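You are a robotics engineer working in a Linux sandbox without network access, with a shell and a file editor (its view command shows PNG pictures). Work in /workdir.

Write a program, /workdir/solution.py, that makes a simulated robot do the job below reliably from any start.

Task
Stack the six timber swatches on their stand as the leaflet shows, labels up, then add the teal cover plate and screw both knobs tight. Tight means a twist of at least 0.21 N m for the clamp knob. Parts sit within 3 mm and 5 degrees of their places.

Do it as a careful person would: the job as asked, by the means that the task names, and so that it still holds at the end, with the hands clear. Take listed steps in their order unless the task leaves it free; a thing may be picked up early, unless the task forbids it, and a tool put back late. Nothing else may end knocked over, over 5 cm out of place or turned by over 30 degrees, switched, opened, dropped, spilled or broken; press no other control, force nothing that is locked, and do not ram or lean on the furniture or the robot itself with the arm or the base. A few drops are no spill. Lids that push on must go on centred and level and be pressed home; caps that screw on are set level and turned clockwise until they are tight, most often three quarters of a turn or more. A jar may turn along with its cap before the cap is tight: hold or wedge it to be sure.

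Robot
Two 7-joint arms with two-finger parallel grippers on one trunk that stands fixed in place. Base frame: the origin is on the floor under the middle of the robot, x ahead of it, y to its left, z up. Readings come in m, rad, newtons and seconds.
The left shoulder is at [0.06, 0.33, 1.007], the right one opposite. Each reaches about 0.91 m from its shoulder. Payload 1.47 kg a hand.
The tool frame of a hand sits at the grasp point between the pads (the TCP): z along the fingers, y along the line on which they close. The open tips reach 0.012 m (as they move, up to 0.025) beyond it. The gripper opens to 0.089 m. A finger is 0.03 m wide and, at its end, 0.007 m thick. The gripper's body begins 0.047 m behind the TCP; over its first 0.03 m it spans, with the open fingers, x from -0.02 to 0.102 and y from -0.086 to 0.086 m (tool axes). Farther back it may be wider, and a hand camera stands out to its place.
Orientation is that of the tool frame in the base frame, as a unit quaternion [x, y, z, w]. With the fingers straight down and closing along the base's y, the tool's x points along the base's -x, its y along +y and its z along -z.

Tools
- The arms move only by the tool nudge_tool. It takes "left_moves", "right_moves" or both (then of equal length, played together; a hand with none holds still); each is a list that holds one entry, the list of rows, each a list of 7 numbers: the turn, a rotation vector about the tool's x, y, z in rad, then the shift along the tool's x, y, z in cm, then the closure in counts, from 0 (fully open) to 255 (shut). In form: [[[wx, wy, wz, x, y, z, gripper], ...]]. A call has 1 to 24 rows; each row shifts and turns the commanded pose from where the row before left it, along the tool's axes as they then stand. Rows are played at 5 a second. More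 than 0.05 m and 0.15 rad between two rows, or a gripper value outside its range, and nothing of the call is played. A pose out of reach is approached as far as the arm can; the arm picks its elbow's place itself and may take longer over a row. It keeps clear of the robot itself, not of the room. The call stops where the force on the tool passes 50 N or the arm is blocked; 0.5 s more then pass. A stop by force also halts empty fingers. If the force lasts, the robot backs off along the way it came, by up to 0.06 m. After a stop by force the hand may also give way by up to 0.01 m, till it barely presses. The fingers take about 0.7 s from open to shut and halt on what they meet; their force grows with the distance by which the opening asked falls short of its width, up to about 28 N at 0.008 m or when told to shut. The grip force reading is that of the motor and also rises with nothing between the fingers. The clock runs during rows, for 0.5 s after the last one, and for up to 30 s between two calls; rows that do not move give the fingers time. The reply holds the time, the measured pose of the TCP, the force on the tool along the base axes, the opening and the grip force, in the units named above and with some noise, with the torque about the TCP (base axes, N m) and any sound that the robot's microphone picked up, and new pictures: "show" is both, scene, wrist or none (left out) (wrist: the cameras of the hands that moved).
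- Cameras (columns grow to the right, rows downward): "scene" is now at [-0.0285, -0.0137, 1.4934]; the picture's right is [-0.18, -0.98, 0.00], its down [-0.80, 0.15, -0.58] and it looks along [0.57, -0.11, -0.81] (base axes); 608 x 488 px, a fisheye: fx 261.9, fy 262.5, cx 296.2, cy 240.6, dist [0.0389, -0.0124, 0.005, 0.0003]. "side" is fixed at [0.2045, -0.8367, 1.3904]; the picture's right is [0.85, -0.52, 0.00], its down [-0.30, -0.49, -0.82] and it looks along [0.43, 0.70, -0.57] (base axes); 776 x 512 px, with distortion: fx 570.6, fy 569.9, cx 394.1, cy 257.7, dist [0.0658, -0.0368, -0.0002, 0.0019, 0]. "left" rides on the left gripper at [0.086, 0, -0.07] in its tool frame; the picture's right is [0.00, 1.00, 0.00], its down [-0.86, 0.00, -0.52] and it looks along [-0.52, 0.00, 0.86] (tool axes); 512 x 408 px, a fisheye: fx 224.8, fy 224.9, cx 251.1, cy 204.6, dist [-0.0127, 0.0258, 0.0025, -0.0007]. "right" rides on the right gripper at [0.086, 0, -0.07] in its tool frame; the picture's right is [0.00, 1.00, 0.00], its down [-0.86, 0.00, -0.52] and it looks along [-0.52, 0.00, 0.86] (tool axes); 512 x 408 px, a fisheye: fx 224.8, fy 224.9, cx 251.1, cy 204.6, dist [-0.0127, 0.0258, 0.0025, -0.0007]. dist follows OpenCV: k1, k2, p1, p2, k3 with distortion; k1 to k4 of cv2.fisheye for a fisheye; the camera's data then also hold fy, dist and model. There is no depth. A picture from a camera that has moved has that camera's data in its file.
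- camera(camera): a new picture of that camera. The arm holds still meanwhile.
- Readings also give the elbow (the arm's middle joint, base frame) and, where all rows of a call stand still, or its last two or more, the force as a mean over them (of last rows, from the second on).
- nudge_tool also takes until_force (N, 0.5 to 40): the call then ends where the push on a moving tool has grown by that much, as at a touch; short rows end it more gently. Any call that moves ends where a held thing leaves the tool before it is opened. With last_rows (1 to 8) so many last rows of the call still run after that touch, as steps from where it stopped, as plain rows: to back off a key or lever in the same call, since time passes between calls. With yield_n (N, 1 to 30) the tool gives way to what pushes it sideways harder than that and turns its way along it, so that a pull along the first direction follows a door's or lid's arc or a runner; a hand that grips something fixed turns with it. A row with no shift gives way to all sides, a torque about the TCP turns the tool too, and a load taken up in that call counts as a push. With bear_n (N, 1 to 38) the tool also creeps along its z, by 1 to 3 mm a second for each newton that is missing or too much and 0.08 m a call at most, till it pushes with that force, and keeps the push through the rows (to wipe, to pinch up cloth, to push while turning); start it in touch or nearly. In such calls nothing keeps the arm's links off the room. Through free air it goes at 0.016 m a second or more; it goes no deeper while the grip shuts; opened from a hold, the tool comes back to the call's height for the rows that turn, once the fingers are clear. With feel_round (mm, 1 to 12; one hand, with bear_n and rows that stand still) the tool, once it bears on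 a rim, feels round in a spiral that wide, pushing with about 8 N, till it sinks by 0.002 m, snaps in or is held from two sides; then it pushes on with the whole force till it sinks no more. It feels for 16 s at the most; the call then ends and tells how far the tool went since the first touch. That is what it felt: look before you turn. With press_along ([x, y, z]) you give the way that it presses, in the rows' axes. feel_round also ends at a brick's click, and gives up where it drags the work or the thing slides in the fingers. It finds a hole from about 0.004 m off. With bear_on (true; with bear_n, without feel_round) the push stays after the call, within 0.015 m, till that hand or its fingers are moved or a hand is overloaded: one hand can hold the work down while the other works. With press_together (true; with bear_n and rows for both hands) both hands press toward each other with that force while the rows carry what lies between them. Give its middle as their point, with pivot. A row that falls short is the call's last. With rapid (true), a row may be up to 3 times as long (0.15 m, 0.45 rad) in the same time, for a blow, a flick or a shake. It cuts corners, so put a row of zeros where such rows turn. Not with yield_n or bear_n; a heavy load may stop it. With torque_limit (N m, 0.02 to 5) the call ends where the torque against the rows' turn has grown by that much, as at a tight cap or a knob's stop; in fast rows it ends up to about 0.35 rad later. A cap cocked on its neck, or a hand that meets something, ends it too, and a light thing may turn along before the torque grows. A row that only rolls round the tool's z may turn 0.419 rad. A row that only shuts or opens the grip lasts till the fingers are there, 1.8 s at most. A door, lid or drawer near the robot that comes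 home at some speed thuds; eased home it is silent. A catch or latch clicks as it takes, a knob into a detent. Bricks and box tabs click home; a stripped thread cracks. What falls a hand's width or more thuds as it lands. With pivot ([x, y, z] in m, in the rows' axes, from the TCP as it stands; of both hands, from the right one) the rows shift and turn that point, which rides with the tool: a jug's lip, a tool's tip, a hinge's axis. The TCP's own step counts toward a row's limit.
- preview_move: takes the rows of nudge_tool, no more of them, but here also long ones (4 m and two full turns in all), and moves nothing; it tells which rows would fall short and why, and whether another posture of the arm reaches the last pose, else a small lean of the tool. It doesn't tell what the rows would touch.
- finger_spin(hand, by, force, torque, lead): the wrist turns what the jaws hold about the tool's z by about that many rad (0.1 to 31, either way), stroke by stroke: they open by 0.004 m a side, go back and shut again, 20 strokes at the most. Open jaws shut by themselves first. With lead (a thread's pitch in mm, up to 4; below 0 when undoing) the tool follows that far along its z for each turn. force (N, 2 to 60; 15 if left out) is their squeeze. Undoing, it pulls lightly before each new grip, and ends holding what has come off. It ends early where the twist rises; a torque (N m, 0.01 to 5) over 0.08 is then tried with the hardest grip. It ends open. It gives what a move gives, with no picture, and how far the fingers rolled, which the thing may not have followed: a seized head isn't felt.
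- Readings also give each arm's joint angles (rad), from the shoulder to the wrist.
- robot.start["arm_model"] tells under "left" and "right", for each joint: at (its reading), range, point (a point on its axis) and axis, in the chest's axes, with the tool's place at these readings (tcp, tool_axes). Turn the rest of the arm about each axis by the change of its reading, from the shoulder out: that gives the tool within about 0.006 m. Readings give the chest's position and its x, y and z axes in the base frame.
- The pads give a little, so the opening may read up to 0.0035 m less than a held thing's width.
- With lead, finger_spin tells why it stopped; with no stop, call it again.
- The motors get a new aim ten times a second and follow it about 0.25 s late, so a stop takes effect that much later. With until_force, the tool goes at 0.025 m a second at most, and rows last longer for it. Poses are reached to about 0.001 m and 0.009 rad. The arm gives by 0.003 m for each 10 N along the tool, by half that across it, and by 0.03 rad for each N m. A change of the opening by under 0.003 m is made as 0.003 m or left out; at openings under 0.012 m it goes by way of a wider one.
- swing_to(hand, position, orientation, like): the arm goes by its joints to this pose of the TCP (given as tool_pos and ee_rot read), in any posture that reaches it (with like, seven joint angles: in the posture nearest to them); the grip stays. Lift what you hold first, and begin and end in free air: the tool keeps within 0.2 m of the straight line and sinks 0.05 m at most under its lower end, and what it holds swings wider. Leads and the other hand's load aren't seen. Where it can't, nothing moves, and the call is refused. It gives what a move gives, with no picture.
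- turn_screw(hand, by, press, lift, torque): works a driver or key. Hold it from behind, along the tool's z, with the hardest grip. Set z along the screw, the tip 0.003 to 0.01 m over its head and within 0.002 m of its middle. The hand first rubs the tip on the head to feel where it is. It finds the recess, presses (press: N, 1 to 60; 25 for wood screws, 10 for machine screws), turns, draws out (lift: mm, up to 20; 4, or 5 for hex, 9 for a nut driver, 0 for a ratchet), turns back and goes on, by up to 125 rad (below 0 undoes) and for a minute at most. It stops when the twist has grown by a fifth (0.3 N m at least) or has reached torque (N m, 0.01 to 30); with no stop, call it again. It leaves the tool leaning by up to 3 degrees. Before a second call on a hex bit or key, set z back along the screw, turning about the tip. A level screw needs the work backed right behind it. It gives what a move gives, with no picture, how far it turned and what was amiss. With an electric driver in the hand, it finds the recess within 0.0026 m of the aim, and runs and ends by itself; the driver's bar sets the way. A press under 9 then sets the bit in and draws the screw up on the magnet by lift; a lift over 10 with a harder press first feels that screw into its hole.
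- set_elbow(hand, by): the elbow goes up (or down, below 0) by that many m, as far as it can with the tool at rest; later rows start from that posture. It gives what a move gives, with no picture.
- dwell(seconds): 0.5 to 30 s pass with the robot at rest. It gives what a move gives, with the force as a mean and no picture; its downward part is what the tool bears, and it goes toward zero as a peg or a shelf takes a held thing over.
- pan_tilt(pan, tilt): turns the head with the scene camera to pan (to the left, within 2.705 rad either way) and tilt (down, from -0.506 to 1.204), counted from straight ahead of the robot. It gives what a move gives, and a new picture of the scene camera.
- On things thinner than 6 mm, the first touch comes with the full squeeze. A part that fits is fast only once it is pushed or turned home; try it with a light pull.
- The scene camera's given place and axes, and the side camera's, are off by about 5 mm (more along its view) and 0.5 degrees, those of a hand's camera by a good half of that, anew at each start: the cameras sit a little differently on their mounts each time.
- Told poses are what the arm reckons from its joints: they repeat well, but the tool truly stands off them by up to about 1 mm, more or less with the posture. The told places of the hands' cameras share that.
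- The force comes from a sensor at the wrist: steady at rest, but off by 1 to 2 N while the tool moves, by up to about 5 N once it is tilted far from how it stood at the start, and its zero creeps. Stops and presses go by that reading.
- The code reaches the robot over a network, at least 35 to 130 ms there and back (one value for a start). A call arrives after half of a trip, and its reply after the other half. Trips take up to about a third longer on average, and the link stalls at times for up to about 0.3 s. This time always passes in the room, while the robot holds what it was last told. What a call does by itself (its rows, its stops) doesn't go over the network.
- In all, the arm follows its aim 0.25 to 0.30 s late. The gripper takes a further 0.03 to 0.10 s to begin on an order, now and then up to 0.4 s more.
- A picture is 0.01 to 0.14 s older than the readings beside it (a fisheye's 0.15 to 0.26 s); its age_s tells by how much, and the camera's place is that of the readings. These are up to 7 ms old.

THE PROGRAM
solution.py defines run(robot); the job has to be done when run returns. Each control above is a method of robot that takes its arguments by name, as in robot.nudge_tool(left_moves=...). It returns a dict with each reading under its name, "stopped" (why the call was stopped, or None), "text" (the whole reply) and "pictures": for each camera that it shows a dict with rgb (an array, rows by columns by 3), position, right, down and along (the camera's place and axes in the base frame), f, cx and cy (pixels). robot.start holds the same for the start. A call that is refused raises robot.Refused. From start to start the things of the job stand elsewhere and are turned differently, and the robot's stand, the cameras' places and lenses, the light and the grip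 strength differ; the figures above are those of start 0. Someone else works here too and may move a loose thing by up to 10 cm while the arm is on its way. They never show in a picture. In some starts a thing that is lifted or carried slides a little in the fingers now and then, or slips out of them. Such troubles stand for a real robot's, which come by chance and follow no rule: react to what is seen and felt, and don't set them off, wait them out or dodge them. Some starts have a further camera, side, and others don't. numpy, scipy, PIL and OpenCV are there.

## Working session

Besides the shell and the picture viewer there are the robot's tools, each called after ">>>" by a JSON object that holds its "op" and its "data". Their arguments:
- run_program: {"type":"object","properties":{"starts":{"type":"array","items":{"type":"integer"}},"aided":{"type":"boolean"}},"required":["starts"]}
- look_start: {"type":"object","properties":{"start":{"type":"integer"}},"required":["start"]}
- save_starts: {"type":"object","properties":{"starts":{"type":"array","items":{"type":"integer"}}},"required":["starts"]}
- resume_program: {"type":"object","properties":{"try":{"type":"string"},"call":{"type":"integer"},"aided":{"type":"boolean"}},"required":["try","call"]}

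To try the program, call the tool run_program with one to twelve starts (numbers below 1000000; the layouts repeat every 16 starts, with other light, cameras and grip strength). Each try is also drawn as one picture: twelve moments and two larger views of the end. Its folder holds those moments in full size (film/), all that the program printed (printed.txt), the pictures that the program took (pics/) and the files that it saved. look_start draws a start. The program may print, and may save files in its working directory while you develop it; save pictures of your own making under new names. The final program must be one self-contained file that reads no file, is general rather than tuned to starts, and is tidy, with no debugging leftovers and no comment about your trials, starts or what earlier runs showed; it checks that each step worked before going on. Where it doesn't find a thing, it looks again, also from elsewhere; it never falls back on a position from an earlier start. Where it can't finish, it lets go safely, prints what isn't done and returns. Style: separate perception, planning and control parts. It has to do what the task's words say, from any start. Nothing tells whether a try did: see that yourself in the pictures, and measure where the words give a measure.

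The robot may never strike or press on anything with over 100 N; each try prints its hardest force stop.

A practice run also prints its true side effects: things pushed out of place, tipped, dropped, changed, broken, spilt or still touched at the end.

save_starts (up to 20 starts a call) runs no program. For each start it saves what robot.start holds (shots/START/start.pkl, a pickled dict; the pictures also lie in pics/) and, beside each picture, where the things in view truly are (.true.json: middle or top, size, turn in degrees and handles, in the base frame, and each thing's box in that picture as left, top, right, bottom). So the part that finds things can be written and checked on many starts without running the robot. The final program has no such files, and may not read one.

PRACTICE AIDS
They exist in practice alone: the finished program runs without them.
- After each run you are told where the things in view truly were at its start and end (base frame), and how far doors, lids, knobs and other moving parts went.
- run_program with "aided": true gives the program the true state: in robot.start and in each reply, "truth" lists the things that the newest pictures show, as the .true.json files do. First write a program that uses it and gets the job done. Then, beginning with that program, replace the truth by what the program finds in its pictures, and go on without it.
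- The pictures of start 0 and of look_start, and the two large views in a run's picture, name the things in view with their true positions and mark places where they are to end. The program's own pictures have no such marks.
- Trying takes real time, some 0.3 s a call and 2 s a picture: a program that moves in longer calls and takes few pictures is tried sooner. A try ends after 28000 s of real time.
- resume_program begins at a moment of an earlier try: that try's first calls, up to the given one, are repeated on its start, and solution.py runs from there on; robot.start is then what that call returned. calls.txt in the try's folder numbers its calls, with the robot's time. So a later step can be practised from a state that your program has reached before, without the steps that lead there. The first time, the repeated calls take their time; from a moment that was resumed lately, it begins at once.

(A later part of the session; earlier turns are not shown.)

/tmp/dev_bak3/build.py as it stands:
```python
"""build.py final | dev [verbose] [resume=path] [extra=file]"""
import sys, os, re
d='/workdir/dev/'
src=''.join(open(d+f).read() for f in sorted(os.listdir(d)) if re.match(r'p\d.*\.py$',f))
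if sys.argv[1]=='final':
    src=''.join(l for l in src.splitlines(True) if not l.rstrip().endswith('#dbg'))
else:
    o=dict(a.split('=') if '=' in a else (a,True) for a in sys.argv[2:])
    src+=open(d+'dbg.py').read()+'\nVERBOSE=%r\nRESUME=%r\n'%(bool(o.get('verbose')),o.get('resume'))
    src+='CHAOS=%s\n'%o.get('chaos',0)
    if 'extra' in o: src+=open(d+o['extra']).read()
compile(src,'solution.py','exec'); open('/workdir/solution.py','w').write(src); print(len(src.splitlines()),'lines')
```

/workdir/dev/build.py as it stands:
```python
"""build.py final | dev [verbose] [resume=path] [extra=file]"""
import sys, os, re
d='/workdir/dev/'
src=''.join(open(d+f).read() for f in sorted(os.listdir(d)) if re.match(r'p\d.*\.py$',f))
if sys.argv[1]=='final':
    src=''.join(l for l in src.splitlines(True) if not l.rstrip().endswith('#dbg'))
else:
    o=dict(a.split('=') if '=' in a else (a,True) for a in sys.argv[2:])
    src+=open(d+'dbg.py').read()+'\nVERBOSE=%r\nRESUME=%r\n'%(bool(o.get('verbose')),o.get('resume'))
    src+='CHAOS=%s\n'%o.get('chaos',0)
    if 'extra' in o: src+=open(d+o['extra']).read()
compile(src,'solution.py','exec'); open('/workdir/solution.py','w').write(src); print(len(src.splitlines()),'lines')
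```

```bash
cd /workdir/dev; cat p5_control.py dbg.py; cat L
```

```text
# ======================================================================================
# Control
# ======================================================================================

class Arm:
    """One arm with its gripper and hand camera."""

    def __init__(self, robot, side):
        self.robot, self.side = robot, side
        self.reading = robot.start
        self.aim = self.pose           # the commanded pose, from which rows count
        self.opening = FULL_GAP        # as asked for
        self.mount = np.zeros(6)

    def read(self, key):
        return self.reading[f"{self.side}_{key}"]

    @property
    def pose(self):
        return rigid(self.read("tool_pos"), Rotation.from_quat(self.read("ee_rot")).as_rotvec())

    @property
    def gap(self):
        return self.read("finger_gap")

    @property
    def twisted(self):
        """Whether the arm has drifted so far from its plain posture that a joint may get to its end."""
        return np.abs(self.read("joint angles") - plain_posture(self.side, self.pose))[[0, 2, 4]].max() > 1.1

    def follow(self, reading, aim):
        """Takes in a reply; false if the tool was stopped or fell short, and so stays where it is."""
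        self.reading = reading
        astray = np.linalg.norm((aim - self.pose)[:3, 3]) > 0.012 or np.linalg.norm(turn_between(aim, self.pose)) > 0.08
        held_back = np.linalg.norm(self.read("ft_force")) > 4
        there = not reading["stopped"] and "out of reach" not in reading["text"] and (held_back or not astray)
        self.aim = aim if there else self.pose
        return there

    def play(self, poses, **options):
        """Plays one row to each pose; false if the tool does not get to the last."""
        closure = 255 * (1 - self.opening / FULL_GAP)
        for first in range(0, len(poses), 24):
            chain = [self.aim, *poses[first:first + 24]]
            rows = [[*turn_between(a, b).tolist(), *(100 * (inverse(a) @ b)[:3, 3]).tolist(), closure]
                    for a, b in zip(chain, chain[1:])]
            if not self.follow(self.robot.nudge_tool(**{f"{self.side}_moves": [rows]}, **options), chain[-1]):
                return False
        return True

    def move(self, target, step=0.035, rest=0, **options):
        """Goes straight to a pose, `step` metres a row, and stays for `rest` rows; false if it does not get there."""
        joint = self.read("joint angles")[6] * (1 if self.side == "left" else -1)
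        poses = path(self.side, self.aim, target, step, joint + wrap(roll(self.side, self.aim) - joint))
        done = self.play([*poses, *[target] * rest], **options)
        trace_move(self, target, options) #dbg
        return done

    def swing(self, target):
        """Goes to a pose high over the bench by the joints, into the plain posture."""
        place = dict(position=target[:3, 3].tolist(), orientation=Rotation.from_matrix(target[:3, :3]).as_quat().tolist())
        try:
            self.follow(self.robot.swing_to(hand=self.side, like=plain_posture(self.side, target).tolist(), **place), target)
            trace_move(self, target, {"swing": 1}) #dbg
        except self.robot.Refused:
            note("SWING REFUSED") #dbg
            self.move(target)

    def rise(self, height, **options):
        return self.move(shifted(self.aim, height * UP), **options)

    def settle(self, target, point=(0, 0, 0), tolerance=0.0004):
        """Goes to a pose and corrects what a point that rides with the tool misses it by, sideways."""
        for _ in range(4):
            if not self.move(target, step=0.004, rest=3):
                return
            miss = apply(self.pose, point) - apply(target, point)
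            if np.linalg.norm(turn_between(self.pose, target)) > 0.012:
                self.aim = self.pose
            elif np.linalg.norm(miss[:2]) > tolerance or abs(miss[2]) > 2 * tolerance:
                self.aim = shifted(self.aim, 0.7 * miss)
            else:
                return

    def jaws(self, opening):
        self.opening = min(opening, FULL_GAP)
        self.play([self.aim])

    def drag(self, shift, force):
        """Moves over the bench while bearing down on what the fingertips touch."""
        press = dict(bear_n=force, press_along=(-self.aim[2, :3]).tolist())
        self.play([self.aim] * 3, **press)
        self.aim = self.pose
        self.move(shifted(self.aim, shift), step=0.0065, **press)
        self.aim = self.pose

    def feel_round(self):
        """Bears down with the held part and circles it until it sinks onto a stud."""
        self.play([self.aim], bear_n=6, feel_round=3)
        self.aim = self.pose

    def spin(self, turn, torque):
        """Screws what lies between the fingers down by an angle; false if it ended early."""
        self.reading = self.robot.finger_spin(hand=self.side, by=turn, force=30, torque=torque,
                                              lead=float(np.sign(turn)) * 1000 * THREAD_PITCH)
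        self.aim, self.opening = self.pose, self.gap
        note("spin", self.reading["stopped"], self.reading.get("fingers rolled"), self.pose[:3, 3], tilt_of(self.pose)) #dbg
        return not self.reading["stopped"]

    def twist(self, turn):
        """Rolls the hand clockwise, as seen from above, and returns the torque against that."""
        self.play([self.aim @ rigid(turn=(0, 0, turn))] * 3)
        return self.read("ft_torque")[2]

    def look(self):
        """A picture taken at rest."""
        self.play([self.aim] * 2, show="wrist")
        view = View(self.reading["pictures"][self.side], self.pose, self.gap, self.mount)
        keep_view(self, view) #dbg
        return view




# ---- development helpers ----
import pickle, os, sys
np.set_printoptions(precision=4, suppress=True, linewidth=220)
DBG = dict(truth={}, n=0, time=0.0, calls=0, verbose=False)
def note(*a):
    line = ' '.join(['[%d %.0f]' % (DBG['calls'], DBG['time']), *[str(np.round(x, 4) if isinstance(x, (float, np.floating, np.ndarray)) else x) for x in a]])
    if DBG.get('job'):
        with open('log.txt', 'a') as f: f.write(line + '\n')
    elif not DBG.get('quiet'): _print(line)
_print = print
def print(*a, **k):
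    if DBG.get('job'): note('>>', *a)
    _print(*a, **k)
def show(f): return ' '.join('%s:%d/%.2f' % (k.replace(' end', 'E'), f.shown[k], f.support(k)) for k in sorted(map(str, f.shown)))
def diff(a, b):
    return 'd(%s|%s)' % (' '.join('%.1f' % v for v in 1000 * (inverse(a) @ b)[:3, 3]), ' '.join('%.0f' % v for v in 1000 * turn_between(a, b)))
def truth_diff(name, pose):
    key = 'swatch stand' if name == 'stand' else 'clamp' if name in KNOBS else name
    c = [t for t in DBG['truth'].get('all', []) if t['name'].startswith(key)]
    if not c: return ''
    t = min(c, key=lambda t: np.linalg.norm(np.array(t['centre'][:2]) - pose[:2, 3]))
    return 'T(%.1f %.1f %.1f)' % (*(1000 * (pose[:2, 3] - t['centre'][:2])), np.degrees(wrap(yaw_of(pose) - np.radians(t['yaw']) + (np.pi / 8 if name in KNOBS else 0), min(np.pi, SHAPES[name].symmetry))))
def trace_move(arm, target, options):
    if True:
        note('   ', arm.side[0], target[:3, 3], diff(target, arm.pose), 'F', arm.read('ft_force'), arm.read('ft_torque'), 'g', arm.gap, options or '', 'q', np.round(arm.read('joint angles'), 1).tolist(), (arm.reading['stopped'] or '')[:110])
        if not arm.reading['stopped'] and 'bear_n' not in options and ('out of reach' in arm.reading['text'] or np.linalg.norm((target - arm.pose)[:3, 3]) > .008 or np.linalg.norm(turn_between(target, arm.pose)) > .05):
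            note('SHORT', ' | '.join(l for l in arm.reading['text'].splitlines() if not l.startswith(('left_', 'right_', 'chest', 'head', 'time'))), [k for k in arm.reading if not k.startswith(('left_', 'right_'))])
def keep_view(arm, view):
    if 'truth' in arm.reading: DBG['truth']['all'] = arm.reading['truth']
    job = DBG.get('job')
    if job is None: return
    with open('view_%04d.pkl' % DBG['calls'], 'wb') as f:
        pickle.dump(dict(pic=arm.reading['pictures'][arm.side], tool=view.tool, gap=view.gap, mount=arm.mount.copy(), side=arm.side, poses=dict(job.scene.poses), stacked=list(job.scene.stacked), fallen=set(job.scene.fallen),
                         load=job.load and (job.load.name, job.load.pose.copy()), bench=job.scene.bench, outline=job.scene.outline, truth=arm.reading.get('truth')), f)
class Counting:
    def __init__(s, robot): s._r = robot; s.start = robot.start; s.Refused = robot.Refused
    def __getattr__(s, k):
        f = getattr(s._r, k)
        def call(*a, **kw):
            r = f(*a, **kw); DBG['calls'] += 1; DBG['time'] = r.get('time', DBG['time'])
            for key in r:
                if 'sound' in key or 'hear' in key: note('SOUND', r[key])
            return r
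        return call
def checkpoint(job, tag):
    st = dict(scene=job.scene.__dict__, home=job.home, tight=job.tight, measured=job.measured, load=job.load and (job.load.name, job.load.pose, job.load.fallen), active=job.active and job.active.side,
              arms={s: (a.mount, a.opening) for s, a in job.arms.items()}, calls=DBG['calls'])
    pickle.dump(st, open('cp_%s.pkl' % tag.replace(' ', '_'), 'wb'))
def resume(job, robot):
    DBG['job'] = job; DBG['verbose'] = VERBOSE
    c = Counting(robot)
    for a in job.arms.values(): a.robot = c
    if RESUME:
        st = pickle.load(open(RESUME, 'rb')); job.scene.__dict__.update(st['scene']); job.home = st['home']; job.tight = st.get('tight', []); job.measured = st.get('measured'); job.load = st['load'] and Load(*st['load'])
        job.active = job.arms.get(st['active']); DBG['calls'] = st['calls']
        for s, (m, o) in st['arms'].items(): job.arms[s].mount[:] = m; job.arms[s].opening = o
    return job

CHAOS = 0
def chaos(job, arm, target, studs=False):
    if not CHAOS or not job.load or np.allclose(target, arm.aim): return
    rng = DBG.setdefault('rng', np.random.default_rng(int(arm.robot.start['pictures']['scene']['rgb'].sum())))
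    length = np.linalg.norm((target - arm.aim)[:3, 3])
    if DBG.get('drops', 0) >= 6 or rng.random() > CHAOS * (.7 if studs else min(1, .15 + length / .15)): return
    DBG['drops'] = DBG.get('drops', 0) + 1
    poses = path(arm.side, arm.aim, target, .003 if studs else .012)
    arm.play(list(poses[:rng.integers(len(poses)) + 1]))
    note('CHAOS', job.load.name, (arm.pose @ job.load.pose)[:3, 3], 'studs' if studs else '')
    arm.jaws(job.load.width + .02); arm.rise(.02); arm.jaws(0)
    job.check_load(arm)
#!/bin/bash
# L run [from] [to] : condensed log
awk -v a=${2:-0} -v b=${3:-99999} '{n=substr($1,2)+0} n>=a && n<=b' /workdir/runs/$1/log.txt | grep -vE '^\[[0-9]+ [0-9]+\]     ' | grep -E "${P:-SLIPPED|CHAOS|SHORT|UNTWIST|SWING|>>|move |forget|unconf|found|BLOCKED|returned|guess|slide|fallen|agreement|on studs}" | cut -c1-${W:-170}
```

```bash
cd /workdir/dev; python build.py dev; cat p1_perception.py p2_calib.py
```

```text
2122 lines
# ======================================================================================
# Perception
# ======================================================================================

GAMMA = 2.2


def ramp(x, zero, one):
    return np.clip((x - zero) / (one - zero), 0, 1)


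def sample(image, pixels, method=cv2.INTER_LINEAR):
    """Values of an image at pixel positions of shape (rows, columns, 2)."""
    return cv2.remap(image, np.ascontiguousarray(pixels, np.float32), None, method, borderMode=cv2.BORDER_REPLICATE)


def solid(shape, pose):
    """A part as a box that can hide things: pose, lower corner, upper corner."""
    half = np.array([shape.length / 2, shape.width / 2, 0.0]) + 0.002
    return pose, -half - shape.height * UP, half


class View:
    """One picture of a hand camera. `mount` is the hand's shared correction of the camera's told place."""

    def __init__(self, picture, tool, gap, mount):
        self.rgb = picture["rgb"].astype(np.float32)
        self.light = (self.rgb / 255) ** GAMMA     # the lens blurs light, so edges are located in linear light
        self.focal = np.array([picture["f"], picture["fy"]])
        self.centre = np.array([picture["cx"], picture["cy"]])
        self.dist = np.asarray(picture["dist"])
        self.told = np.eye(4)
        self.told[:3] = np.column_stack([picture[k] for k in ("right", "down", "along", "position")])
        self.tool, self.gap, self.mount = tool, gap, mount
        smooth = cv2.GaussianBlur(self.rgb, (0, 0), 0.9)
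        scale = 8 * (smooth.mean(2, keepdims=True) + 30)
        dx, dy = cv2.Sobel(smooth, -1, 1, 0) / scale, cv2.Sobel(smooth, -1, 0, 1) / scale
        self.tensor = np.stack([(dx * dx).mean(2), (dx * dy).mean(2), (dy * dy).mean(2)], -1)

    @property
    def camera(self):
        return self.told @ rigid(self.mount[:3], self.mount[3:])

    def bend(self, angles):
        return angles * np.polyval([*self.dist[::-1], 1.0], angles ** 2)

    def project(self, points, camera=None):
        camera = self.camera if camera is None else camera
        local = (points - camera[:3, 3]) @ camera[:3, :3]
        radial = np.linalg.norm(local[..., :2], axis=-1) + 1e-12
        bent = self.bend(np.arctan2(radial, local[..., 2]))
        return self.centre + self.focal * local[..., :2] * (bent / radial)[..., None]

    def on_plane(self, height):
        """Where the ray of each pixel meets a level plane."""
        flat = (np.moveaxis(np.indices(self.rgb.shape[:2])[::-1], 0, -1) - self.centre) / self.focal
        angles = np.linspace(0, 1.4, 100)
        angle = np.interp(np.linalg.norm(flat, axis=-1), self.bend(angles), angles)[..., None]
        rays = np.concatenate([unit(flat) * np.sin(angle), np.cos(angle)], -1) @ self.camera[:3, :3].T
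        return self.camera[:3, 3] + rays * (height - self.camera[2, 3]) / np.minimum(rays[..., 2:], -1e-3)

    def hand_solids(self):
        half, tip = self.gap / 2, tip_reach(self.gap)
        solids = [(self.tool, np.array([-0.03, -0.06, -0.07]), np.array([0.031, 0.06, -0.047]))]
        for pose in (self.tool, self.tool @ rigid(turn=(0, 0, np.pi))):
            solids.append((pose, np.array([-0.018, half - 0.002, tip - 0.06]), np.array([0.018, half + 0.014, tip + 0.002])))
            solids.append((pose, np.array([-0.02, min(half, 0.02) - 0.004, -0.07]), np.array([0.02, half + 0.035, tip - 0.038])))
        return solids

    def sees(self, points, solids=()):
        """Which points lie in the picture, hidden neither by the hand nor by the given boxes."""
        pixels = self.project(points)
        size = np.array(self.rgb.shape[1::-1])
        seen = np.all((pixels > 5) & (pixels < size - 6), axis=-1)
        seen &= np.linalg.norm((pixels - self.centre) / self.focal, axis=-1) < 1.08
        return seen & ~self.hidden(points, [*self.hand_solids(), *solids])

    def hidden(self, points, solids):
        """Which points lie behind any of the boxes."""
        hidden = np.zeros(points.shape[:-1], bool)
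        for pose, low, high in solids:
            back = inverse(pose)
            eye = apply(back, self.camera[:3, 3])
            ray = apply(back, points) - eye + 1e-12
            a, b = (low - eye) / ray, (high - eye) / ray
            enter, leave = np.minimum(a, b).max(-1), np.maximum(a, b).min(-1)
            hidden |= (enter < leave) & (enter < 1) & (leave > 0)
        return hidden

    def contrast(self, pixels, normals):
        """Relative change of colour per pixel across the given directions."""
        t = sample(self.tensor, pixels)
        nx, ny = normals[..., 0], normals[..., 1]
        return np.sqrt(np.maximum(t[..., 0] * nx * nx + 2 * t[..., 1] * nx * ny + t[..., 2] * ny * ny, 0))

    def edge_offsets(self, pixels, normals, span):
        """Sub-pixel offset along each normal to the edge within `span` pixels, and that edge's contrast."""
        steps = np.arange(-span - 3, span + 3.01, 0.5)
        line = pixels[:, None] + steps[None, :, None] * normals[:, None]
        along = normals[:, None, ::-1] * (1, -1)
        profile = sum(sample(self.light, line + k * along, cv2.INTER_CUBIC) for k in (-1, 0, 1)) / 3
        taps = np.arange(-5, 6) * 0.5
        kernel = taps * np.exp(-0.5 * (taps / 0.7) ** 2)
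        slope = cv2.filter2D(profile, -1, kernel[None] / (kernel @ taps))[:, 5:-5]
        strength = np.sqrt((slope ** 2).mean(2))
        before, here, after = strength[:, :-2], strength[:, 1:-1], strength[:, 2:]
        offsets = steps[6:-6]
        peaks = np.where((here >= before) & (here > after), here * np.exp(-0.5 * (offsets / span) ** 2), 0)
        best = (np.arange(len(pixels)), peaks.argmax(1))
        fine = 0.25 * (after[best] - before[best]) / np.maximum(2 * here[best] - before[best] - after[best], 1e-9)
        mean = np.maximum(profile.mean((1, 2)), 1e-4)
        contrast = (peaks[best] > 0) * here[best] / (GAMMA * mean * (1 + 30 / (255 * mean ** (1 / GAMMA))))
        return offsets[best[1]] + np.clip(fine, -0.25, 0.25), contrast


# ---- Edge models and their fit to pictures ----

@dataclass
class Edges:
    """Points on those edges of a part that one view shows, in the part's frame."""
    view: View
    points: np.ndarray
    normals: np.ndarray            # in the picture
    feature: np.ndarray
    found: np.ndarray = None       # pixels where the picture has the edge
    weight: np.ndarray = None

    def pixels(self, pose, camera=None):
        return self.view.project(apply(pose, self.points), camera)

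    def measure(self, pose, span):
        pixels = self.pixels(pose)
        offsets, contrast = self.view.edge_offsets(pixels, self.normals, span)
        self.found = pixels + offsets[:, None] * self.normals
        self.weight = ramp(contrast, 0.012, 0.06)

    def misses(self, pose, camera=None):
        return ((self.pixels(pose, camera) - self.found) * self.normals).sum(1)


def visible_edges(shape, pose, view, solids=()):
    """The edges to expect in a view; seen from below, a part shows its mirror image without the mark."""
    eye = apply(inverse(pose), view.camera[:3, 3])
    if eye[2] < shape.middle[2]:
        mirror = rigid(2 * shape.middle, (np.pi, 0, 0))
        edges = visible_edges(replace(shape, kind="underside", mark=None), pose @ mirror, view, solids)
        return replace(edges, points=apply(mirror, edges.points))

    def normals_at(points, tangents):
        step = view.project(apply(pose, points + 1e-4 * tangents)) - view.project(apply(pose, points))
        return unit(step[:, ::-1] * (1, -1))

    top, tangents, sides = trace(shape.outline, 0.003 if shape.kind == "knob" else 0.005)
    foot = top - (shape.height - shape.undercut) * UP
    names = np.array(["side", "label end", "side", "hole end"])[sides] if len(shape.outline) == 4 else np.full(len(top), "side")
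    facing = ((eye - top) * np.cross(tangents, UP)).sum(1) > 0

    def pixels_from_top(points):
        apart = view.project(apply(pose, points)) - view.project(apply(pose, top))
        return np.abs((apart * normals_at(top, tangents)).sum(1))

    # Two edges that lie close in the picture blur into each other, so neither is used.
    flank = pixels_from_top(foot)
    use_top, use_foot = ~facing | (flank > 3.5) | (flank < 0.6), facing & (flank > 3.5)
    if shape.kind == "swatch":
        use_top &= (names != "label end") | (pixels_from_top(top - (shape.length / 2 - shape.mark[1, 0], 0, 0)) > 4.5)
    groups = [(top[use_top], tangents[use_top], names[use_top]), (foot[use_foot], tangents[use_foot], names[use_foot])]
    face_on = unit(eye)[2] > 0.25
    for x in shape.holes if face_on else ():
        rim = polygon(1.0, 16)
        points = np.column_stack([shape.hole_radius * rim + (x, 0), np.zeros(16)])
        groups.append((points, np.column_stack([-rim[:, 1], rim[:, 0], np.zeros(16)]), np.full(16, "hole")))
    if shape.mark is not None and face_on:
        points, tangents, _ = trace(shape.mark, 0.005)
        inner = (np.abs(points[:, 0]) < shape.length / 2 - 0.005) & (np.abs(points[:, 1]) < shape.width / 2 - 0.005)
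        groups.append((points[inner], tangents[inner], np.full(inner.sum(), "mark")))
    for x in shape.studs:
        axis = np.array([[x, 0, z] for z in np.arange(0.01, STUD_HEIGHT - 0.004, 0.006)])
        if np.linalg.norm(eye[:2] - axis[0, :2]) > 0.04:
            across = STUD_RADIUS * unit(np.cross(eye - axis[0], UP))
            groups += [(axis + sign * across, np.tile(UP, (len(axis), 1)), np.full(len(axis), "stud")) for sign in (1, -1)]
    points, tangents, names = (np.concatenate(column) for column in zip(*groups))
    seen = view.sees(apply(pose, points), solids)
    return Edges(view, points[seen], normals_at(points, tangents)[seen], names[seen])


def robust_step(residuals, count, weights, spread, offset):
    """One Gauss-Newton step on edge misses in pixels, with a Gaussian prior of the given spread."""
    base = residuals(np.zeros(count))
    jacobian = np.stack([(residuals(1e-5 * axis) - base) / 1e-5 for axis in np.eye(count)], 1)
    step = np.zeros(count)
    for softness in (6.0, 2.0, 0.8, 0.4, 0.4):
        w = weights / (1 + ((base + jacobian @ step) / softness) ** 2) / 0.5 ** 2
        system = jacobian.T @ (jacobian * w[:, None]) + np.diag(spread ** -2.0)
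        step = -np.linalg.solve(system, jacobian.T @ (w * base) + offset / spread ** 2)
    return step


@dataclass
class Fit:
    pose: np.ndarray
    shown: dict                    # per feature: how many of its points the views show
    matched: dict                  # and how many of these lie on an edge in the picture

    def support(self, *features):
        features = features or self.shown
        return sum(self.matched.get(f, 0) for f in features) / max(sum(self.shown.get(f, 0) for f in features), 1)

    def count(self, *features):
        return sum(self.shown.get(f, 0) for f in features or self.shown)

    def merit(self, *features):
        return (self.support(*features) - 0.5) * self.count(*features)


# How far a part may be from its guess: shift along and turn about its own x, y, z.
LYING = np.array([0.01, 0.01, 0.0003, 0.001, 0.001, 0.1])
FALLEN = np.array([0.01, 0.01, 0.01, 0.1, 0.1, 0.1])
HELD = np.array([0.01, 0.001, 0.003, 0.004, 0.05, 0.01])


def search_pose(edge_sets, pose, ranges):
    """The pose on a grid about the guess whose edges meet most contrast. `ranges`: axis -> half width."""
    axes = list(ranges)
    rates = [[(e.pixels(pose @ rigid(*np.split(1e-4 * np.eye(6)[axis], 2))) - e.pixels(pose)) / 1e-4 for axis in axes]
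             for e in edge_sets]
    ticks = []
    for i, axis in enumerate(axes):
        speed = max(np.percentile(np.linalg.norm(rate[i], axis=1), 80) for rate in rates)
        ticks.append(np.linspace(-1, 1, 2 * int(np.clip(ranges[axis] * speed / 1.3, 1, 12)) + 1) * ranges[axis])
    grid = np.stack(np.meshgrid(*ticks), -1).reshape(-1, len(axes))
    score = 0
    for edges, rate in zip(edge_sets, rates):
        pixels = edges.pixels(pose) + np.tensordot(grid, np.array(rate), 1)
        score = score + np.tanh(edges.view.contrast(pixels, edges.normals) / 0.08).sum(1)
    step = np.zeros(6)
    step[axes] = grid[score.argmax()]
    return pose @ rigid(step[:3], step[3:])


def fit_shape(shape, guess, views, spread=LYING, search=None, solids=()):
    """Fits a part's edges to the pictures, starting from a guessed pose."""
    def edges_at(pose):
        return [e for e in (visible_edges(shape, pose, view, solids) for view in views) if len(e.points) >= 6]

    pose, edge_sets = guess, edges_at(guess)
    if search and edge_sets:
        pose = search_pose(edge_sets, pose, search)
    for span in (2.5, 2.0, 1.5):
        edge_sets = edges_at(pose)
        if not edge_sets:
            return Fit(guess, {}, {})
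        for edges in edge_sets:
            edges.measure(pose, span)
        offset = np.concatenate([(inverse(guess) @ pose)[:3, 3], turn_between(guess, pose)])
        step = robust_step(lambda d: np.concatenate([e.misses(pose @ rigid(d[:3], d[3:])) for e in edge_sets]),
                           6, np.concatenate([e.weight for e in edge_sets]), spread, offset)
        pose = pose @ rigid(step[:3], step[3:])
    features = np.concatenate([e.feature for e in edge_sets])
    matched = np.concatenate([(np.abs(e.misses(pose)) < 0.9) * np.minimum(2 * e.weight, 1) for e in edge_sets])
    return Fit(pose, {f: (features == f).sum() for f in set(features)},
               {f: matched[features == f].sum() for f in set(features)})


def calibrate(views, poses, bench, bench_spread):
    """Adjusts a hand camera's mount, the bench height and the parts' places until all views agree.

    Updates the views' mount and `poses` in place and returns the bench height.
    """
    mount, names, seed = views[0].mount, list(poses), bench
    jitter = np.zeros((len(views), 3))     # each told hand position is a little off
    spread = np.concatenate([[0.003] * 3, [0.006] * 3, [bench_spread], [0.01, 0.01, 0.1] * len(names),
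                             np.full(jitter.size, 0.0003)])

    def unpack(step):
        moves, wobble = np.split(step[7:], [3 * len(names)])
        placed = {name: level((*poses[name][:2, 3] + (dx, dy), bench + step[6] + SHAPES[name].height), yaw_of(poses[name]) + turn)
                  for name, (dx, dy, turn) in zip(names, moves.reshape(-1, 3))}
        return mount + step[:6], placed, jitter + wobble.reshape(-1, 3)

    def residuals(step):
        new_mount, placed, wobble = unpack(step)
        cameras = [shifted(view.told @ rigid(new_mount[:3], new_mount[3:]), w) for view, w in zip(views, wobble)]
        return np.concatenate([edges.misses(placed[name], cameras[i]) for i, name, edges in matches])

    for search in ({0: 0.009, 1: 0.009, 5: 0.04}, {0: 0.003, 1: 0.003, 5: 0.02}):
        matches = []
        for i, view in enumerate(views):
            for name in names:
                fit = fit_shape(SHAPES[name], poses[name], [view], LYING * (1, 1, 8, 1, 1, 1), search)
                if fit.count() >= 30 and fit.support() > 0.7:
                    edges = visible_edges(SHAPES[name], fit.pose, view)
                    edges.measure(fit.pose, 1.5)
                    matches.append((i, name, edges))
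        if not matches:
            break
        weights = np.concatenate([edges.weight for _, _, edges in matches]) / 4
        for _ in range(2):
            offset = np.concatenate([mount, [bench - seed], np.zeros(3 * len(names)), jitter.ravel()])
            step = robust_step(residuals, len(spread), weights, spread, offset)
            mount[:], placed, jitter = unpack(step)
            poses.update(placed)
            bench += step[6]
    calibrate.dbg = jitter, residuals(0 * step), matches #dbg
    return bench
```

```bash
cd /workdir/dev; cat p2b_colour.py p3_find.py
```

```text
# ---- Finding parts by their colours ----

def materials(colours, seen):
    """How much colours look like each material. They are taken relative to the pale blue bench top,
    which cancels the colour cast."""
    red, green, blue = np.moveaxis(np.log(colours + 6), -1, 0)
    blueness, greenness = blue - red, green - (red + blue) / 2
    bright = seen & (blue > np.percentile(blue[seen], 50))
    top = bright & (blueness >= np.percentile(blueness[bright], 60))
    blueness, greenness, lightness = (x - np.median(x[top]) for x in (blueness, greenness, green))
    teal = ramp(greenness, 0.025, 0.06) * ramp(blueness, -0.3, -0.2)
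    wood = ramp(blueness, -0.3, -0.42)
    grey = ramp(blueness, -0.08, -0.14) * (1 - wood) * (1 - teal) * ramp(lightness, 0.1, 0.0)
    black = ramp(lightness, -0.95, -1.15) * (1 - wood)
    return {"bench": ramp(blueness, -0.14, -0.08) * (1 - teal) * ramp(lightness, -1.2, -0.8), "swatch": wood,
            "cover": teal, "stand": grey, "knob": np.maximum(grey * ramp(lightness, -0.1, -0.3), black), "black": black}


class BenchPlan:
    """Views merged into a plan from above that tells for each cell how much it looks like each material."""
    CELL = 0.003

    def __init__(self, views, height):
        self.cells = np.stack(np.meshgrid(np.arange(0.38, 0.98, self.CELL), np.arange(-0.85, 0.65, self.CELL), [height],
                                          indexing="ij"), -1)[:, :, 0]
        looks, weights = [], []
        for view in views:
            seen = view.sees(self.cells)
            looks.append(materials(sample(cv2.GaussianBlur(view.rgb, (0, 0), 0.8), view.project(self.cells)), seen))
            weights.append(seen * unit(view.camera[:3, 3] - self.cells)[..., 2] ** 6)
        self.share = {material: (sum(w * look[material] for w, look in zip(weights, looks)) / (sum(weights) + 1e-6))
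                      .astype(np.float32) for material in looks[0]}

    def bench_outline(self):
        """Corners of the bench top, anticlockwise."""
        mask = cv2.morphologyEx((self.share["bench"] > 0.6).astype(np.uint8), cv2.MORPH_OPEN, np.ones((5, 5), np.uint8))
        _, labels, stats, _ = cv2.connectedComponentsWithStats(mask)
        top = self.cells[labels == 1 + stats[1:, cv2.CC_STAT_AREA].argmax()]
        return cv2.convexHull(top[:, :2].astype(np.float32))[:, 0].astype(float)

    def candidates(self, shape, outline, taken, count):
        """Likely poses of a shape on the bench top, best first, away from the parts in `taken`."""
        material = self.share[shape.kind].copy()
        for other, pose in taken:
            local = np.abs(apply(inverse(pose), self.cells))
            material[(local[..., 0] < other.length / 2 + 0.003) & (local[..., 1] < other.width / 2 + 0.003)] = 0
        reach = int(np.hypot(shape.length, shape.width) / 2 / self.CELL) + 5
        offsets = np.moveaxis(np.mgrid[-reach:reach + 1, -reach:reach + 1], 0, -1) * self.CELL
        yaws = np.arange(0, min(shape.symmetry, np.pi), np.radians(15 if shape.kind == "knob" else 5))
        responses = []
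        for yaw in yaws:
            beyond = np.abs(offsets @ level((0, 0, 0), yaw)[:2, :2]) - (shape.length / 2, shape.width / 2)
            inside, rim = beyond.max(-1) < 0, (beyond.max(-1) > 0.003) & (beyond.max(-1) < 0.012)
            ends = rim & (beyond[..., 1] < 0)
            kernel = inside / inside.sum() - 0.5 * rim / rim.sum() - 0.3 * ends / ends.sum()
            responses.append(cv2.filter2D(material, -1, kernel, borderType=cv2.BORDER_CONSTANT))
        best, best_yaw = np.max(responses, 0) * on_worktop(outline, self.cells), yaws[np.argmax(responses, 0)]
        for _ in range(count):
            cell = np.unravel_index(best.argmax(), best.shape)
            if best[cell] < 0.25:
                return
            yield self.cells[cell][:2], best_yaw[cell]
            best[np.linalg.norm(self.cells - self.cells[cell], axis=-1) < 0.03] = 0


def on_worktop(outline, points):
    """Which points are over the part of the bench that the hands can get at."""
    return (depth_inside(outline, points) > 0) & (points[..., 0] < FARTHEST)


# ---- Finding a fallen part in any pose ----

def prism_surface(outline, top, bottom, spacing):
    """Points on a prism, and their normals scaled by the area that each stands for."""
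    rim, tangents, _ = trace(outline, spacing)
    girth = np.linalg.norm(outline - np.roll(outline, 1, 0), axis=1).sum()
    reach = int(outline.max() / spacing)
    cells = np.mgrid[-reach:reach + 1, -reach:reach + 1, 0:1].reshape(3, -1).T * spacing
    cells = cells[depth_inside(outline, cells) > spacing / 3]
    face = np.vstack([cells, rim])
    areas = np.repeat([spacing ** 2, girth / len(rim) * spacing / 2], [len(cells), len(rim)])[:, None]
    flank = np.cross(tangents, UP) * girth / len(rim) * (top - bottom) / 2
    return (np.vstack([face + top * UP, face + bottom * UP, rim + top * UP, rim + bottom * UP]),
            np.vstack([areas * UP, -areas * UP, flank, flank]))


def surface(shape):
    """A part's surface as points, scaled normals and whether each point is of brass."""
    if shape.kind != "knob":
        points, normals = prism_surface(shape.outline, 0.0, -shape.height, 0.0125)
        return points, normals, np.zeros(len(points), bool)
    body = prism_surface(0.91 * shape.outline, -0.001, shape.undercut - shape.height + 0.001, 0.0045)    # blur thins dark things
    boss = prism_surface(polygon(BOSS_RADIUS - 0.001, 10), shape.undercut - shape.height, 0.001 - shape.height, 0.0045)
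    boss[1][:, 2] -= 0.7 * np.linalg.norm(boss[1][:, :2], axis=1)     # the body hides the boss from above
    points, normals = (np.vstack(pair) for pair in zip(body, boss))
    brass, radius = np.arange(len(points)) >= len(body[0]), np.linalg.norm(points[:, :2], axis=1)
    shown = np.where(brass, normals[:, 2] < 0, (normals[:, 2] >= 0) | (radius > BOSS_RADIUS)) & (radius > 0.003)
    return points[shown], normals[shown], brass[shown]


class Silhouettes:
    """For each pixel of some views: does it speak for a part being there (1), against it (-1), or neither?

    `explained` gives, for each material, the boxes of the known things that have its colour.
    """

    def __init__(self, shape, views, bench, outline, explained):
        self.shape, self.views, self.bench, self.outline = shape, views, bench, outline
        self.points, self.normals, self.brass = surface(shape)
        self.evidence = [self.read(view, explained) for view in views]

    def read(self, view, explained):
        """Evidence for the part's own colour and for brass, which has the colour of wood."""
        ground = view.on_plane(self.bench)
        seen = view.sees(ground)
        share = materials(cv2.GaussianBlur(view.rgb, (0, 0), 0.6), seen)
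        counts = {kind: (depth_inside(self.outline, ground) > 0) & ~view.hidden(ground, explained[kind])
                  for kind in (self.shape.kind, "swatch")}
        if self.shape.kind == "knob":      # on the grey plate, only black counts
            counts["knob"] &= (share["black"] > 0.5) | ~view.hidden(ground, explained["stand"])
        layers = [np.minimum(2 * share[kind] - 1, counts[kind]) * seen for kind in (self.shape.kind, "swatch")]
        return np.stack(layers, -1).astype(np.float32)

    def votes(self, poses):
        """The evidence at each point of the part in each view, and the share of the pictures that it stands for."""
        points, normals = carried(poses, self.points), self.normals @ np.swapaxes(poses[:, :3, :3], 1, 2)
        votes, weights = [], []
        for view, evidence in zip(self.views, self.evidence):
            sight = view.camera[:3, 3] - points
            values = sample(evidence, view.project(points))
            votes.append(np.where(self.brass, values[..., 1], values[..., 0]))
            weights.append(np.maximum((sight * normals).sum(-1), 0) / np.linalg.norm(sight, axis=-1) ** 3)
        return np.hstack(votes), np.hstack(weights)

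    def agreement(self, pose):
        votes, weights = self.votes(pose[None])
        note("agreement", np.average(votes, weights=weights)) #dbg
        return np.average(votes, weights=weights)

    def likely_places(self, count):
        """The places over the bench where the views agree best on the part's colour."""
        step = self.shape.width / 5
        places = np.mgrid[0.4:FARTHEST:step, -0.75:0.55:step, self.bench + 0.007:self.bench + 0.11:step]
        places = np.moveaxis(places, 0, -1).reshape(-1, places.shape[-1], 3)
        places = places[on_worktop(self.outline, places[:, 0])]
        colour = sum(sample(cv2.GaussianBlur(evidence.max(-1) if self.brass.any() else evidence[..., 0], (0, 0), 3),
                            view.project(places)) for view, evidence in zip(self.views, self.evidence))
        return places.reshape(-1, 3)[np.argsort(-colour.ravel())[:count]]

    def search(self):
        """The pose with most evidence, bred from random ones. A knob always rests on one of its faces."""
        shape, random, count = self.shape, np.random.default_rng(0), 1200
        square = rigid(turn=Rotation.create_group("O").as_rotvec())
        poses = rigid(random.choice(self.likely_places(120), 3 * count), random.uniform(0, 2 * np.pi, (3 * count, 1)) * UP)
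        poses, centring = poses @ random.choice(square, 3 * count), rigid(-shape.middle)
        for scale in np.geomspace(1, 0.04, 30):
            gaps = carried(poses @ centring, shape.rims)[..., 2].min(1) - self.bench
            poses[:, 2, 3] -= np.where(gaps < 0.005, gaps, 0)
            poses = poses[carried(poses @ centring, shape.rims)[..., 2].max(1) < self.bench + 0.15]
            votes, weights = self.votes(poses @ centring)
            best = poses[np.argsort(-(votes * weights).sum(1))[:count // 12]]
            parents = random.choice(best, count)
            shifts, turns = random.normal(size=(2, count, 3)) * scale * shape.width / 5
            turns /= np.array([shape.width, shape.length, shape.length]) / 2
            children = parents @ rigid(shifts, turns[:, :1] * parents[:, 2, :3] if shape.kind == "knob" else turns)
            children[::6] = children[::6] @ random.choice(square, count // 6)
            poses = np.vstack([best, children])
        pose = best[0] @ centring
        return shape.turned(pose, (np.pi, 0, 0)) if pose[2, 2] < 0 and shape.kind != "knob" else pose


def fit_fallen(shape, guess, views, solids):
    """Fits the edges of a board that may lie either way round and either way up."""
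    def refined(pose):
        for search in ({2: 0.005, 3: 0.15, 4: 0.05}, {0: 0.004, 1: 0.003, 2: 0.003}):
            fit = fit_shape(replace(shape, kind="blank", mark=None), pose, views, FALLEN, search, solids)
            pose = fit.pose
        return fit

    guesses = [guess, shape.turned(guess, (-wrap(np.arctan2(guess[2, 1], guess[2, 2]), np.pi / 2), 0, 0))]
    for _ in range(2):
        guesses = [max((refined(shape.turned(pose, end * UP)) for pose in guesses for end in (0, np.pi)), key=Fit.merit).pose]
    faces = [fit_shape(shape, shape.turned(guesses[0], (side, 0, 0)), views, FALLEN, None, solids) for side in (0, np.pi)]
    return max(faces, key=lambda fit: fit.merit("mark"))


# ---- Telling whether a fit shows the part ----

LENGTHWISE = ("hole", "mark", "label end", "hole end")     # the features that pin a board down along its length


def shows_label(shape, pose, view):
    """Whether a swatch is white on its label and brown before and beside it; this pins down its length."""
    def blueness(xs, ys):
        points = apply(pose, [[[x, y, 0.0] for y in ys] for x in xs])
        colour = sample(view.rgb, view.project(points)).mean(1) + 6
        return np.log(colour[:, 2] / colour[:, 0])[view.sees(points).all(1)]

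    start, across = shape.mark[0, 0], (-0.016, -0.012, -0.008, 0.008, 0.012, 0.016)
    wood = blueness(np.arange(start - 0.006, -shape.length / 2 + 0.006, -0.004), across)
    label, rim = (blueness(start + np.array([0.004, 0.0065, 0.009]), ys) for ys in (across, (-0.022, 0.022)))
    if len(wood) < 6 or not len(label) or not len(rim):
        return False
    brown = np.median(wood)
    step = label.mean() - brown
    return step > 0.15 and max(wood.max(), rim.mean()) - brown < 0.65 * step


def is_convincing(shape, fit, view):
    """Whether a fit shows this very part, face up: its outline, its holes or studs and, on a swatch, its length."""
    if fit.count() < 20 or fit.support() < 0.65:
        return False
    if shape.kind == "stand":
        return fit.count("stud", "mark") >= 8 and fit.support("stud", "mark") > 0.55
    if shape.kind == "knob":
        return fit.count("side") >= 8 and fit.support("side") > 0.7 and fit.support("hole") > 0.5
    if fit.count("hole") < 24 or fit.support("hole") < 0.68:
        return False
    return shape.kind == "cover" or (fit.count("mark") >= 5 and fit.support("mark") > 0.5
                                     and shows_label(shape, fit.pose, view))


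def is_plausible(shape, fit):
    """A milder test, for a known part that the fingers hide or shade."""
    return fit.support() > 0.45 if shape.kind == "knob" else min(fit.support(), fit.support(*LENGTHWISE)) > 0.55


def fit_held(shape, guess, view):
    """Fits a part between the jaws, where it can only have slid or pivoted along the pads."""
    turn = max(shape.turns, key=lambda turn: abs((guess @ turn)[:3, 1] @ view.tool[:3, 1]))
    near, wide = (fit_shape(shape, guess @ turn, [view], HELD, {0: along, 2: 0.004, 4: pitch})
                  for along, pitch in ((0.006, 0.06), (0.016, 0.2)))
    fit = wide if wide.support() > near.support() + 0.05 else near
    held = inverse(view.tool) @ fit.pose
    x, y = unit(held[:3, 0] * (1, 0, 1)), np.sign(held[1, 1]) * np.array([0, 1, 0])
    held[:3] = np.column_stack([x, y, np.cross(x, y), held[:3, 3] * (1, 0, 1)])
    return replace(fit, pose=view.tool @ held @ inverse(turn))


# ---- The scene ----

class Scene:
    """What is known of the bench: the poses of the stand and the loose parts, and what is on the studs."""

    def __init__(self):
        self.bench = BENCH_HEIGHT
        self.outline = None
        self.poses = {}
        self.fallen = set()            # those among them that do not simply lie face up on the bench
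        self.stacked = []
        self.last_seen = {}            # of the parts that have gone missing

    def missing(self):
        return [name for name in SHAPES if name not in self.poses and name not in self.stacked]

    def next_part(self):
        return next((name for name in LAYERS + KNOBS if name not in self.stacked), None)

    def uppermost_fallen(self):
        return max(sorted(self.fallen), key=lambda name: apply(self.poses[name], SHAPES[name].middle)[2])

    def take(self, name):
        """Strikes a part off the bench and returns its pose, if that was known."""
        self.fallen.discard(name)
        return self.poses.pop(name, None)

    def lose(self, name, guess=None):
        known = self.take(name)
        self.last_seen[name] = known if guess is None else guess
        if name in self.stacked:
            self.stacked.remove(name)

    def lying(self, name, pose):
        """The pose flat on the bench that is nearest to the given one."""
        return level((*pose[:2, 3], self.bench + SHAPES[name].height), yaw_of(pose))

    def place_of(self, name):
        return self.poses["stand"] @ seat(name)

    def on_studs(self, name, pose):
        """Whether the part whose turn it is has the studs through its holes, at any height."""
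        if name != self.next_part() or "stand" not in self.poses or tilt_of(pose) > 0.25:
            return False
        holes = apply(inverse(self.poses["stand"]) @ pose, [(x, 0, -SHAPES[name].height / 2) for x in SHAPES[name].holes])
        return all(np.hypot(np.abs(x - np.array(STUD_X)).min(), y) < 0.003 and z < STUD_HEIGHT for x, y, z in holes)

    def solids(self, but=(), stand=None):
        """Boxes of everything that lies about or is stacked."""
        poses, stand = dict(self.poses), self.poses.get("stand") if stand is None else stand
        if stand is not None:
            poses.update({name: stand @ seat(name) for name in self.stacked})
        return [solid(SHAPES[name], pose) for name, pose in poses.items() if name not in but]

    def studs(self):
        """A box round both studs, if it is known where they are."""
        low, high = np.array([STUD_X[0] - 0.005, -0.005, 0]), np.array([STUD_X[1] + 0.005, 0.005, STUD_HEIGHT])
        return [(self.poses["stand"], low, high)] if "stand" in self.poses else []

    # -- Parts that lie flat --

    def refit(self, name, view, guess, reach=0.008, hidden=()):
        """Fits a part that lies on the bench."""
        solids = [*self.solids((name,), guess if name == "stand" else None), *hidden]
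        search = {0: reach, 1: reach, 5: 0.4 if name in KNOBS else 0.06}
        return fit_shape(SHAPES[name], self.lying(name, guess), [view], LYING * (1, 1, 2, 1, 1, 1), search, solids)

    def shows(self, name, fit, view):
        """Whether a fit shows this very part; a stack hides what tells the stand's ends apart, and does so itself."""
        layers = [layer for layer in self.stacked if layer in LAYERS]
        if name == "stand" and layers:
            return fit.count() >= 40 and fit.support() > 0.7 and self.shows_seated(layers[-1], view, fit.pose)
        return is_convincing(SHAPES[name], fit, view) and not (name in LAYERS and self.is_propped_up(name, fit, view))

    def is_propped_up(self, name, fit, view):
        """Whether a board fits clearly better when it is allowed to tilt or to lie higher."""
        if fit.support() > 0.92:
            return False
        free = fit_shape(SHAPES[name], fit.pose, [view], FALLEN, None, self.solids((name,)))
        return free.support() > fit.support() + 0.08 and (tilt_of(free.pose) > 0.05 or (free.pose - fit.pose)[2, 3] > 0.004)

    def confirm(self, name, view):
        """Measures a part anew; false where the view does not show it near its known place."""
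        if name in self.fallen:
            pose, middle = self.borne_out(name, self.poses[name], [view]), SHAPES[name].middle
            return pose is not None and pose[:3, 2] @ self.poses[name][:3, 2] > 0.9 and \
                np.linalg.norm(apply(pose, middle) - apply(self.poses[name], middle)) < 0.006
        fit = self.refit(name, view, self.poses[name])
        if not self.shows(name, fit, view):
            note("unconfirmed", name, show(fit)) #dbg
            return False
        note("confirm", name, diff(self.poses[name], fit.pose), show(fit), truth_diff(name, fit.pose)) #dbg
        self.poses[name] = fit.pose
        return True

    def is_still_there(self, name, view):
        """Whether a view from just above a part shows it where it was."""
        if name in self.fallen:
            return True
        fit = self.refit(name, view, self.poses[name], 0.004)
        note("still", name, diff(self.poses[name], fit.pose), "%.2f %.2f" % (fit.support(), fit.support(*LENGTHWISE))) #dbg
        return is_plausible(SHAPES[name], fit) and distance(fit.pose, self.poses[name]) < 0.004

    def forget_moved(self, view):
        """Drops the parts whose known places the view shows well, but without them."""
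        for name, pose in list(self.poses.items()):
            if name not in self.fallen and np.linalg.norm(view.camera[:3, 3] - pose[:3, 3]) < 0.35:
                fit = self.refit(name, view, pose, 0.004)
                if fit.count() >= (24 if name in KNOBS else 50) and fit.support() < 0.5:
                    note("forget", name, show(fit)) #dbg
                    self.lose(name)

    def find_missing(self, views, but=None):
        """Searches the views for missing parts that lie flat and enters them; true if there are any."""
        plan, missing = BenchPlan(views, self.bench + 0.011), self.missing()
        if self.outline is None:
            self.outline = plan.bench_outline()
        for name in (name for name in missing if name != but):
            shape = SHAPES[name]
            taken = [(SHAPES[other], pose) for other, pose in self.poses.items()]
            fits = [self.convincing_fit(name, views, level((*place, self.bench + shape.height), yaw + end))
                    for place, yaw in plan.candidates(shape, self.outline, taken, 4)
                    for end in ((0, np.pi) if shape.symmetry > np.pi else (0,))]
            if any(fits):
                self.poses[name] = max(filter(None, fits), key=Fit.support).pose
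                note("found", name, self.poses[name][:3, 3], truth_diff(name, self.poses[name])) #dbg
        return self.missing() != missing

    def convincing_fit(self, name, views, guess):
        """The fit from the nearest view that gives a convincing one."""
        for view in sorted(views, key=lambda v: np.linalg.norm(v.camera[:3, 3] - guess[:3, 3]))[:2]:
            fit = self.refit(name, view, guess, 0.015)
            if self.shows(name, fit, view):
                return fit
        return None

    # -- Parts on the studs --

    def fit_stacked(self, name, view, stand, hidden=()):
        """Fits a part on the studs, which leave it free only in height and, if it is a knob, in its turn."""
        search = {2: 0.008, 5: 0.4} if name in KNOBS else {0: 0.002, 1: 0.002}
        spread = np.array([0.0007, 0.0007, 0.004, 0.003, 0.003, 0.5 if name in KNOBS else 0.02])
        return fit_shape(SHAPES[name], stand @ seat(name), [view], spread, search, [*self.solids((name,), stand), *hidden])

    def shows_seated(self, name, view, stand, hidden=(), play=0.004):
        """Whether the view shows a layer within `play` of its place on a stand at this pose."""
        fit = self.fit_stacked(name, view, stand, hidden)
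        off = inverse(stand @ seat(name)) @ fit.pose
        if play < 0.004 or hidden: note("seat?", name, diff(stand @ seat(name), fit.pose), show(fit)) #dbg
        return fit.count("side") >= 8 and fit.support("side", "label end", "hole end", "mark") > 0.7 and \
            np.abs(off[:3, 3]).max() < play and tilt_of(off) < 0.04

    def knob_on_stud(self, name, view):
        """The pose of a knob that the view shows on its stud, or None."""
        fit, place = self.fit_stacked(name, view, self.poses["stand"]), self.place_of(name)
        note("knob", name, diff(place, fit.pose), show(fit)) #dbg
        shown = fit.count("side") >= 20 and fit.support("side") > 0.55 and fit.support("hole") > 0.55
        return fit.pose if shown and distance(fit.pose, place) < 0.003 and fit.pose[2, 3] > place[2, 3] - 0.003 else None

    def stand_has_moved(self, view, hidden):
        """Whether a view from beside the stand fails to show it, or the top of its stack, in the known place."""
        stand, layers = self.poses["stand"], [layer for layer in self.stacked if layer in LAYERS]
        if layers:
            return not self.shows_seated(layers[-1], view, stand, hidden)
        fit = self.refit("stand", view, stand, 0.004, hidden)
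        note("staging", diff(stand, fit.pose), show(fit)) #dbg
        return fit.support() < 0.65 or distance(stand, fit.pose) > 0.003

    # -- Parts that have fallen --

    def silhouettes(self, name, views):
        """What the views say of a part, once all else that is known is taken into account."""
        explained = {kind: self.solids([name, *(other for other in SHAPES if SHAPES[other].kind != kind)])
                     for kind in ("stand", "swatch", "cover", "knob")}
        explained["knob"] += self.studs()
        if "stand" in self.poses:
            mark = np.pad(SHAPES["stand"].mark, ((0, 0), (0, 1)))
            explained["cover"].append((self.poses["stand"], mark.min(0) - 0.002, mark.max(0) + 0.002))
        return Silhouettes(SHAPES[name], views, self.bench, self.outline, explained)

    def borne_out(self, name, guess, views):
        """The pose of a fallen part near the guess, if the views bear one out."""
        if name in KNOBS:
            rims = apply(guess, KNOB.rims)
            rests = min(rims[:, 2].min() - self.bench, clearance(rims, self.solids((name,)))) < 0.005
            return guess if rests and self.silhouettes(name, views).agreement(guess) > 0.25 else None
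        fit = fit_fallen(SHAPES[name], guess, views, self.solids((name,)))
        note("fallen fit", name, diff(guess, fit.pose), show(fit)) #dbg
        return fit.pose if fit.support() > 0.75 and fit.count(*LENGTHWISE) >= 15 and fit.support(*LENGTHWISE) > 0.65 else None

    def find_on_studs(self, name, views):
        """The pose of the part whose turn it is, if it has slid down the studs or hangs on them."""
        if name != self.next_part() or "stand" not in self.poses:
            return None
        if name in KNOBS:
            return next((pose for view in views if (pose := self.knob_on_stud(name, view)) is not None), None)
        heights = np.arange(0, STUD_HEIGHT + 0.006 - seat(name)[2, 3], 0.01)
        fits = [fit_shape(SHAPES[name], shifted(self.place_of(name), height * UP), views, FALLEN, {2: 0.006, 4: 0.15},
                          self.solids()) for height in heights]
        best = max(fits, key=Fit.support)
        note("on studs?", name, diff(self.place_of(name), best.pose), show(best)) #dbg
        whole = best.support() > 0.65 and best.support("mark", "label end") > 0.7
        return best.pose if whole and self.on_studs(name, best.pose) else None

    def find_fallen(self, name, views):
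        """Searches the views for a part in any pose. Enters it where they show it closely; else notes where to look."""
        pose = self.find_on_studs(name, views)
        if pose is not None and (name in KNOBS or (pose - self.place_of(name))[2, 3] < 0.0025):
            self.stacked.append(name)
            return True
        if pose is None:
            guess = self.last_seen[name] = self.silhouettes(name, views).search()
            close = [view for view in views if np.linalg.norm(view.camera[:3, 3] - guess[:3, 3]) < 0.29]
            note("guess", name, guess[:3, 3], np.degrees(tilt_of(guess)), len(close)) #dbg
            pose = self.borne_out(name, guess, close) if len(close) >= 2 else None
        if pose is not None:
            self.poses[name] = pose
            self.fallen.add(name)
            note("found fallen", name, pose[:3, 3], np.degrees(tilt_of(pose)), truth_diff(name, rigid(apply(pose, SHAPES[name].middle)))) #dbg
        return pose is not None
```

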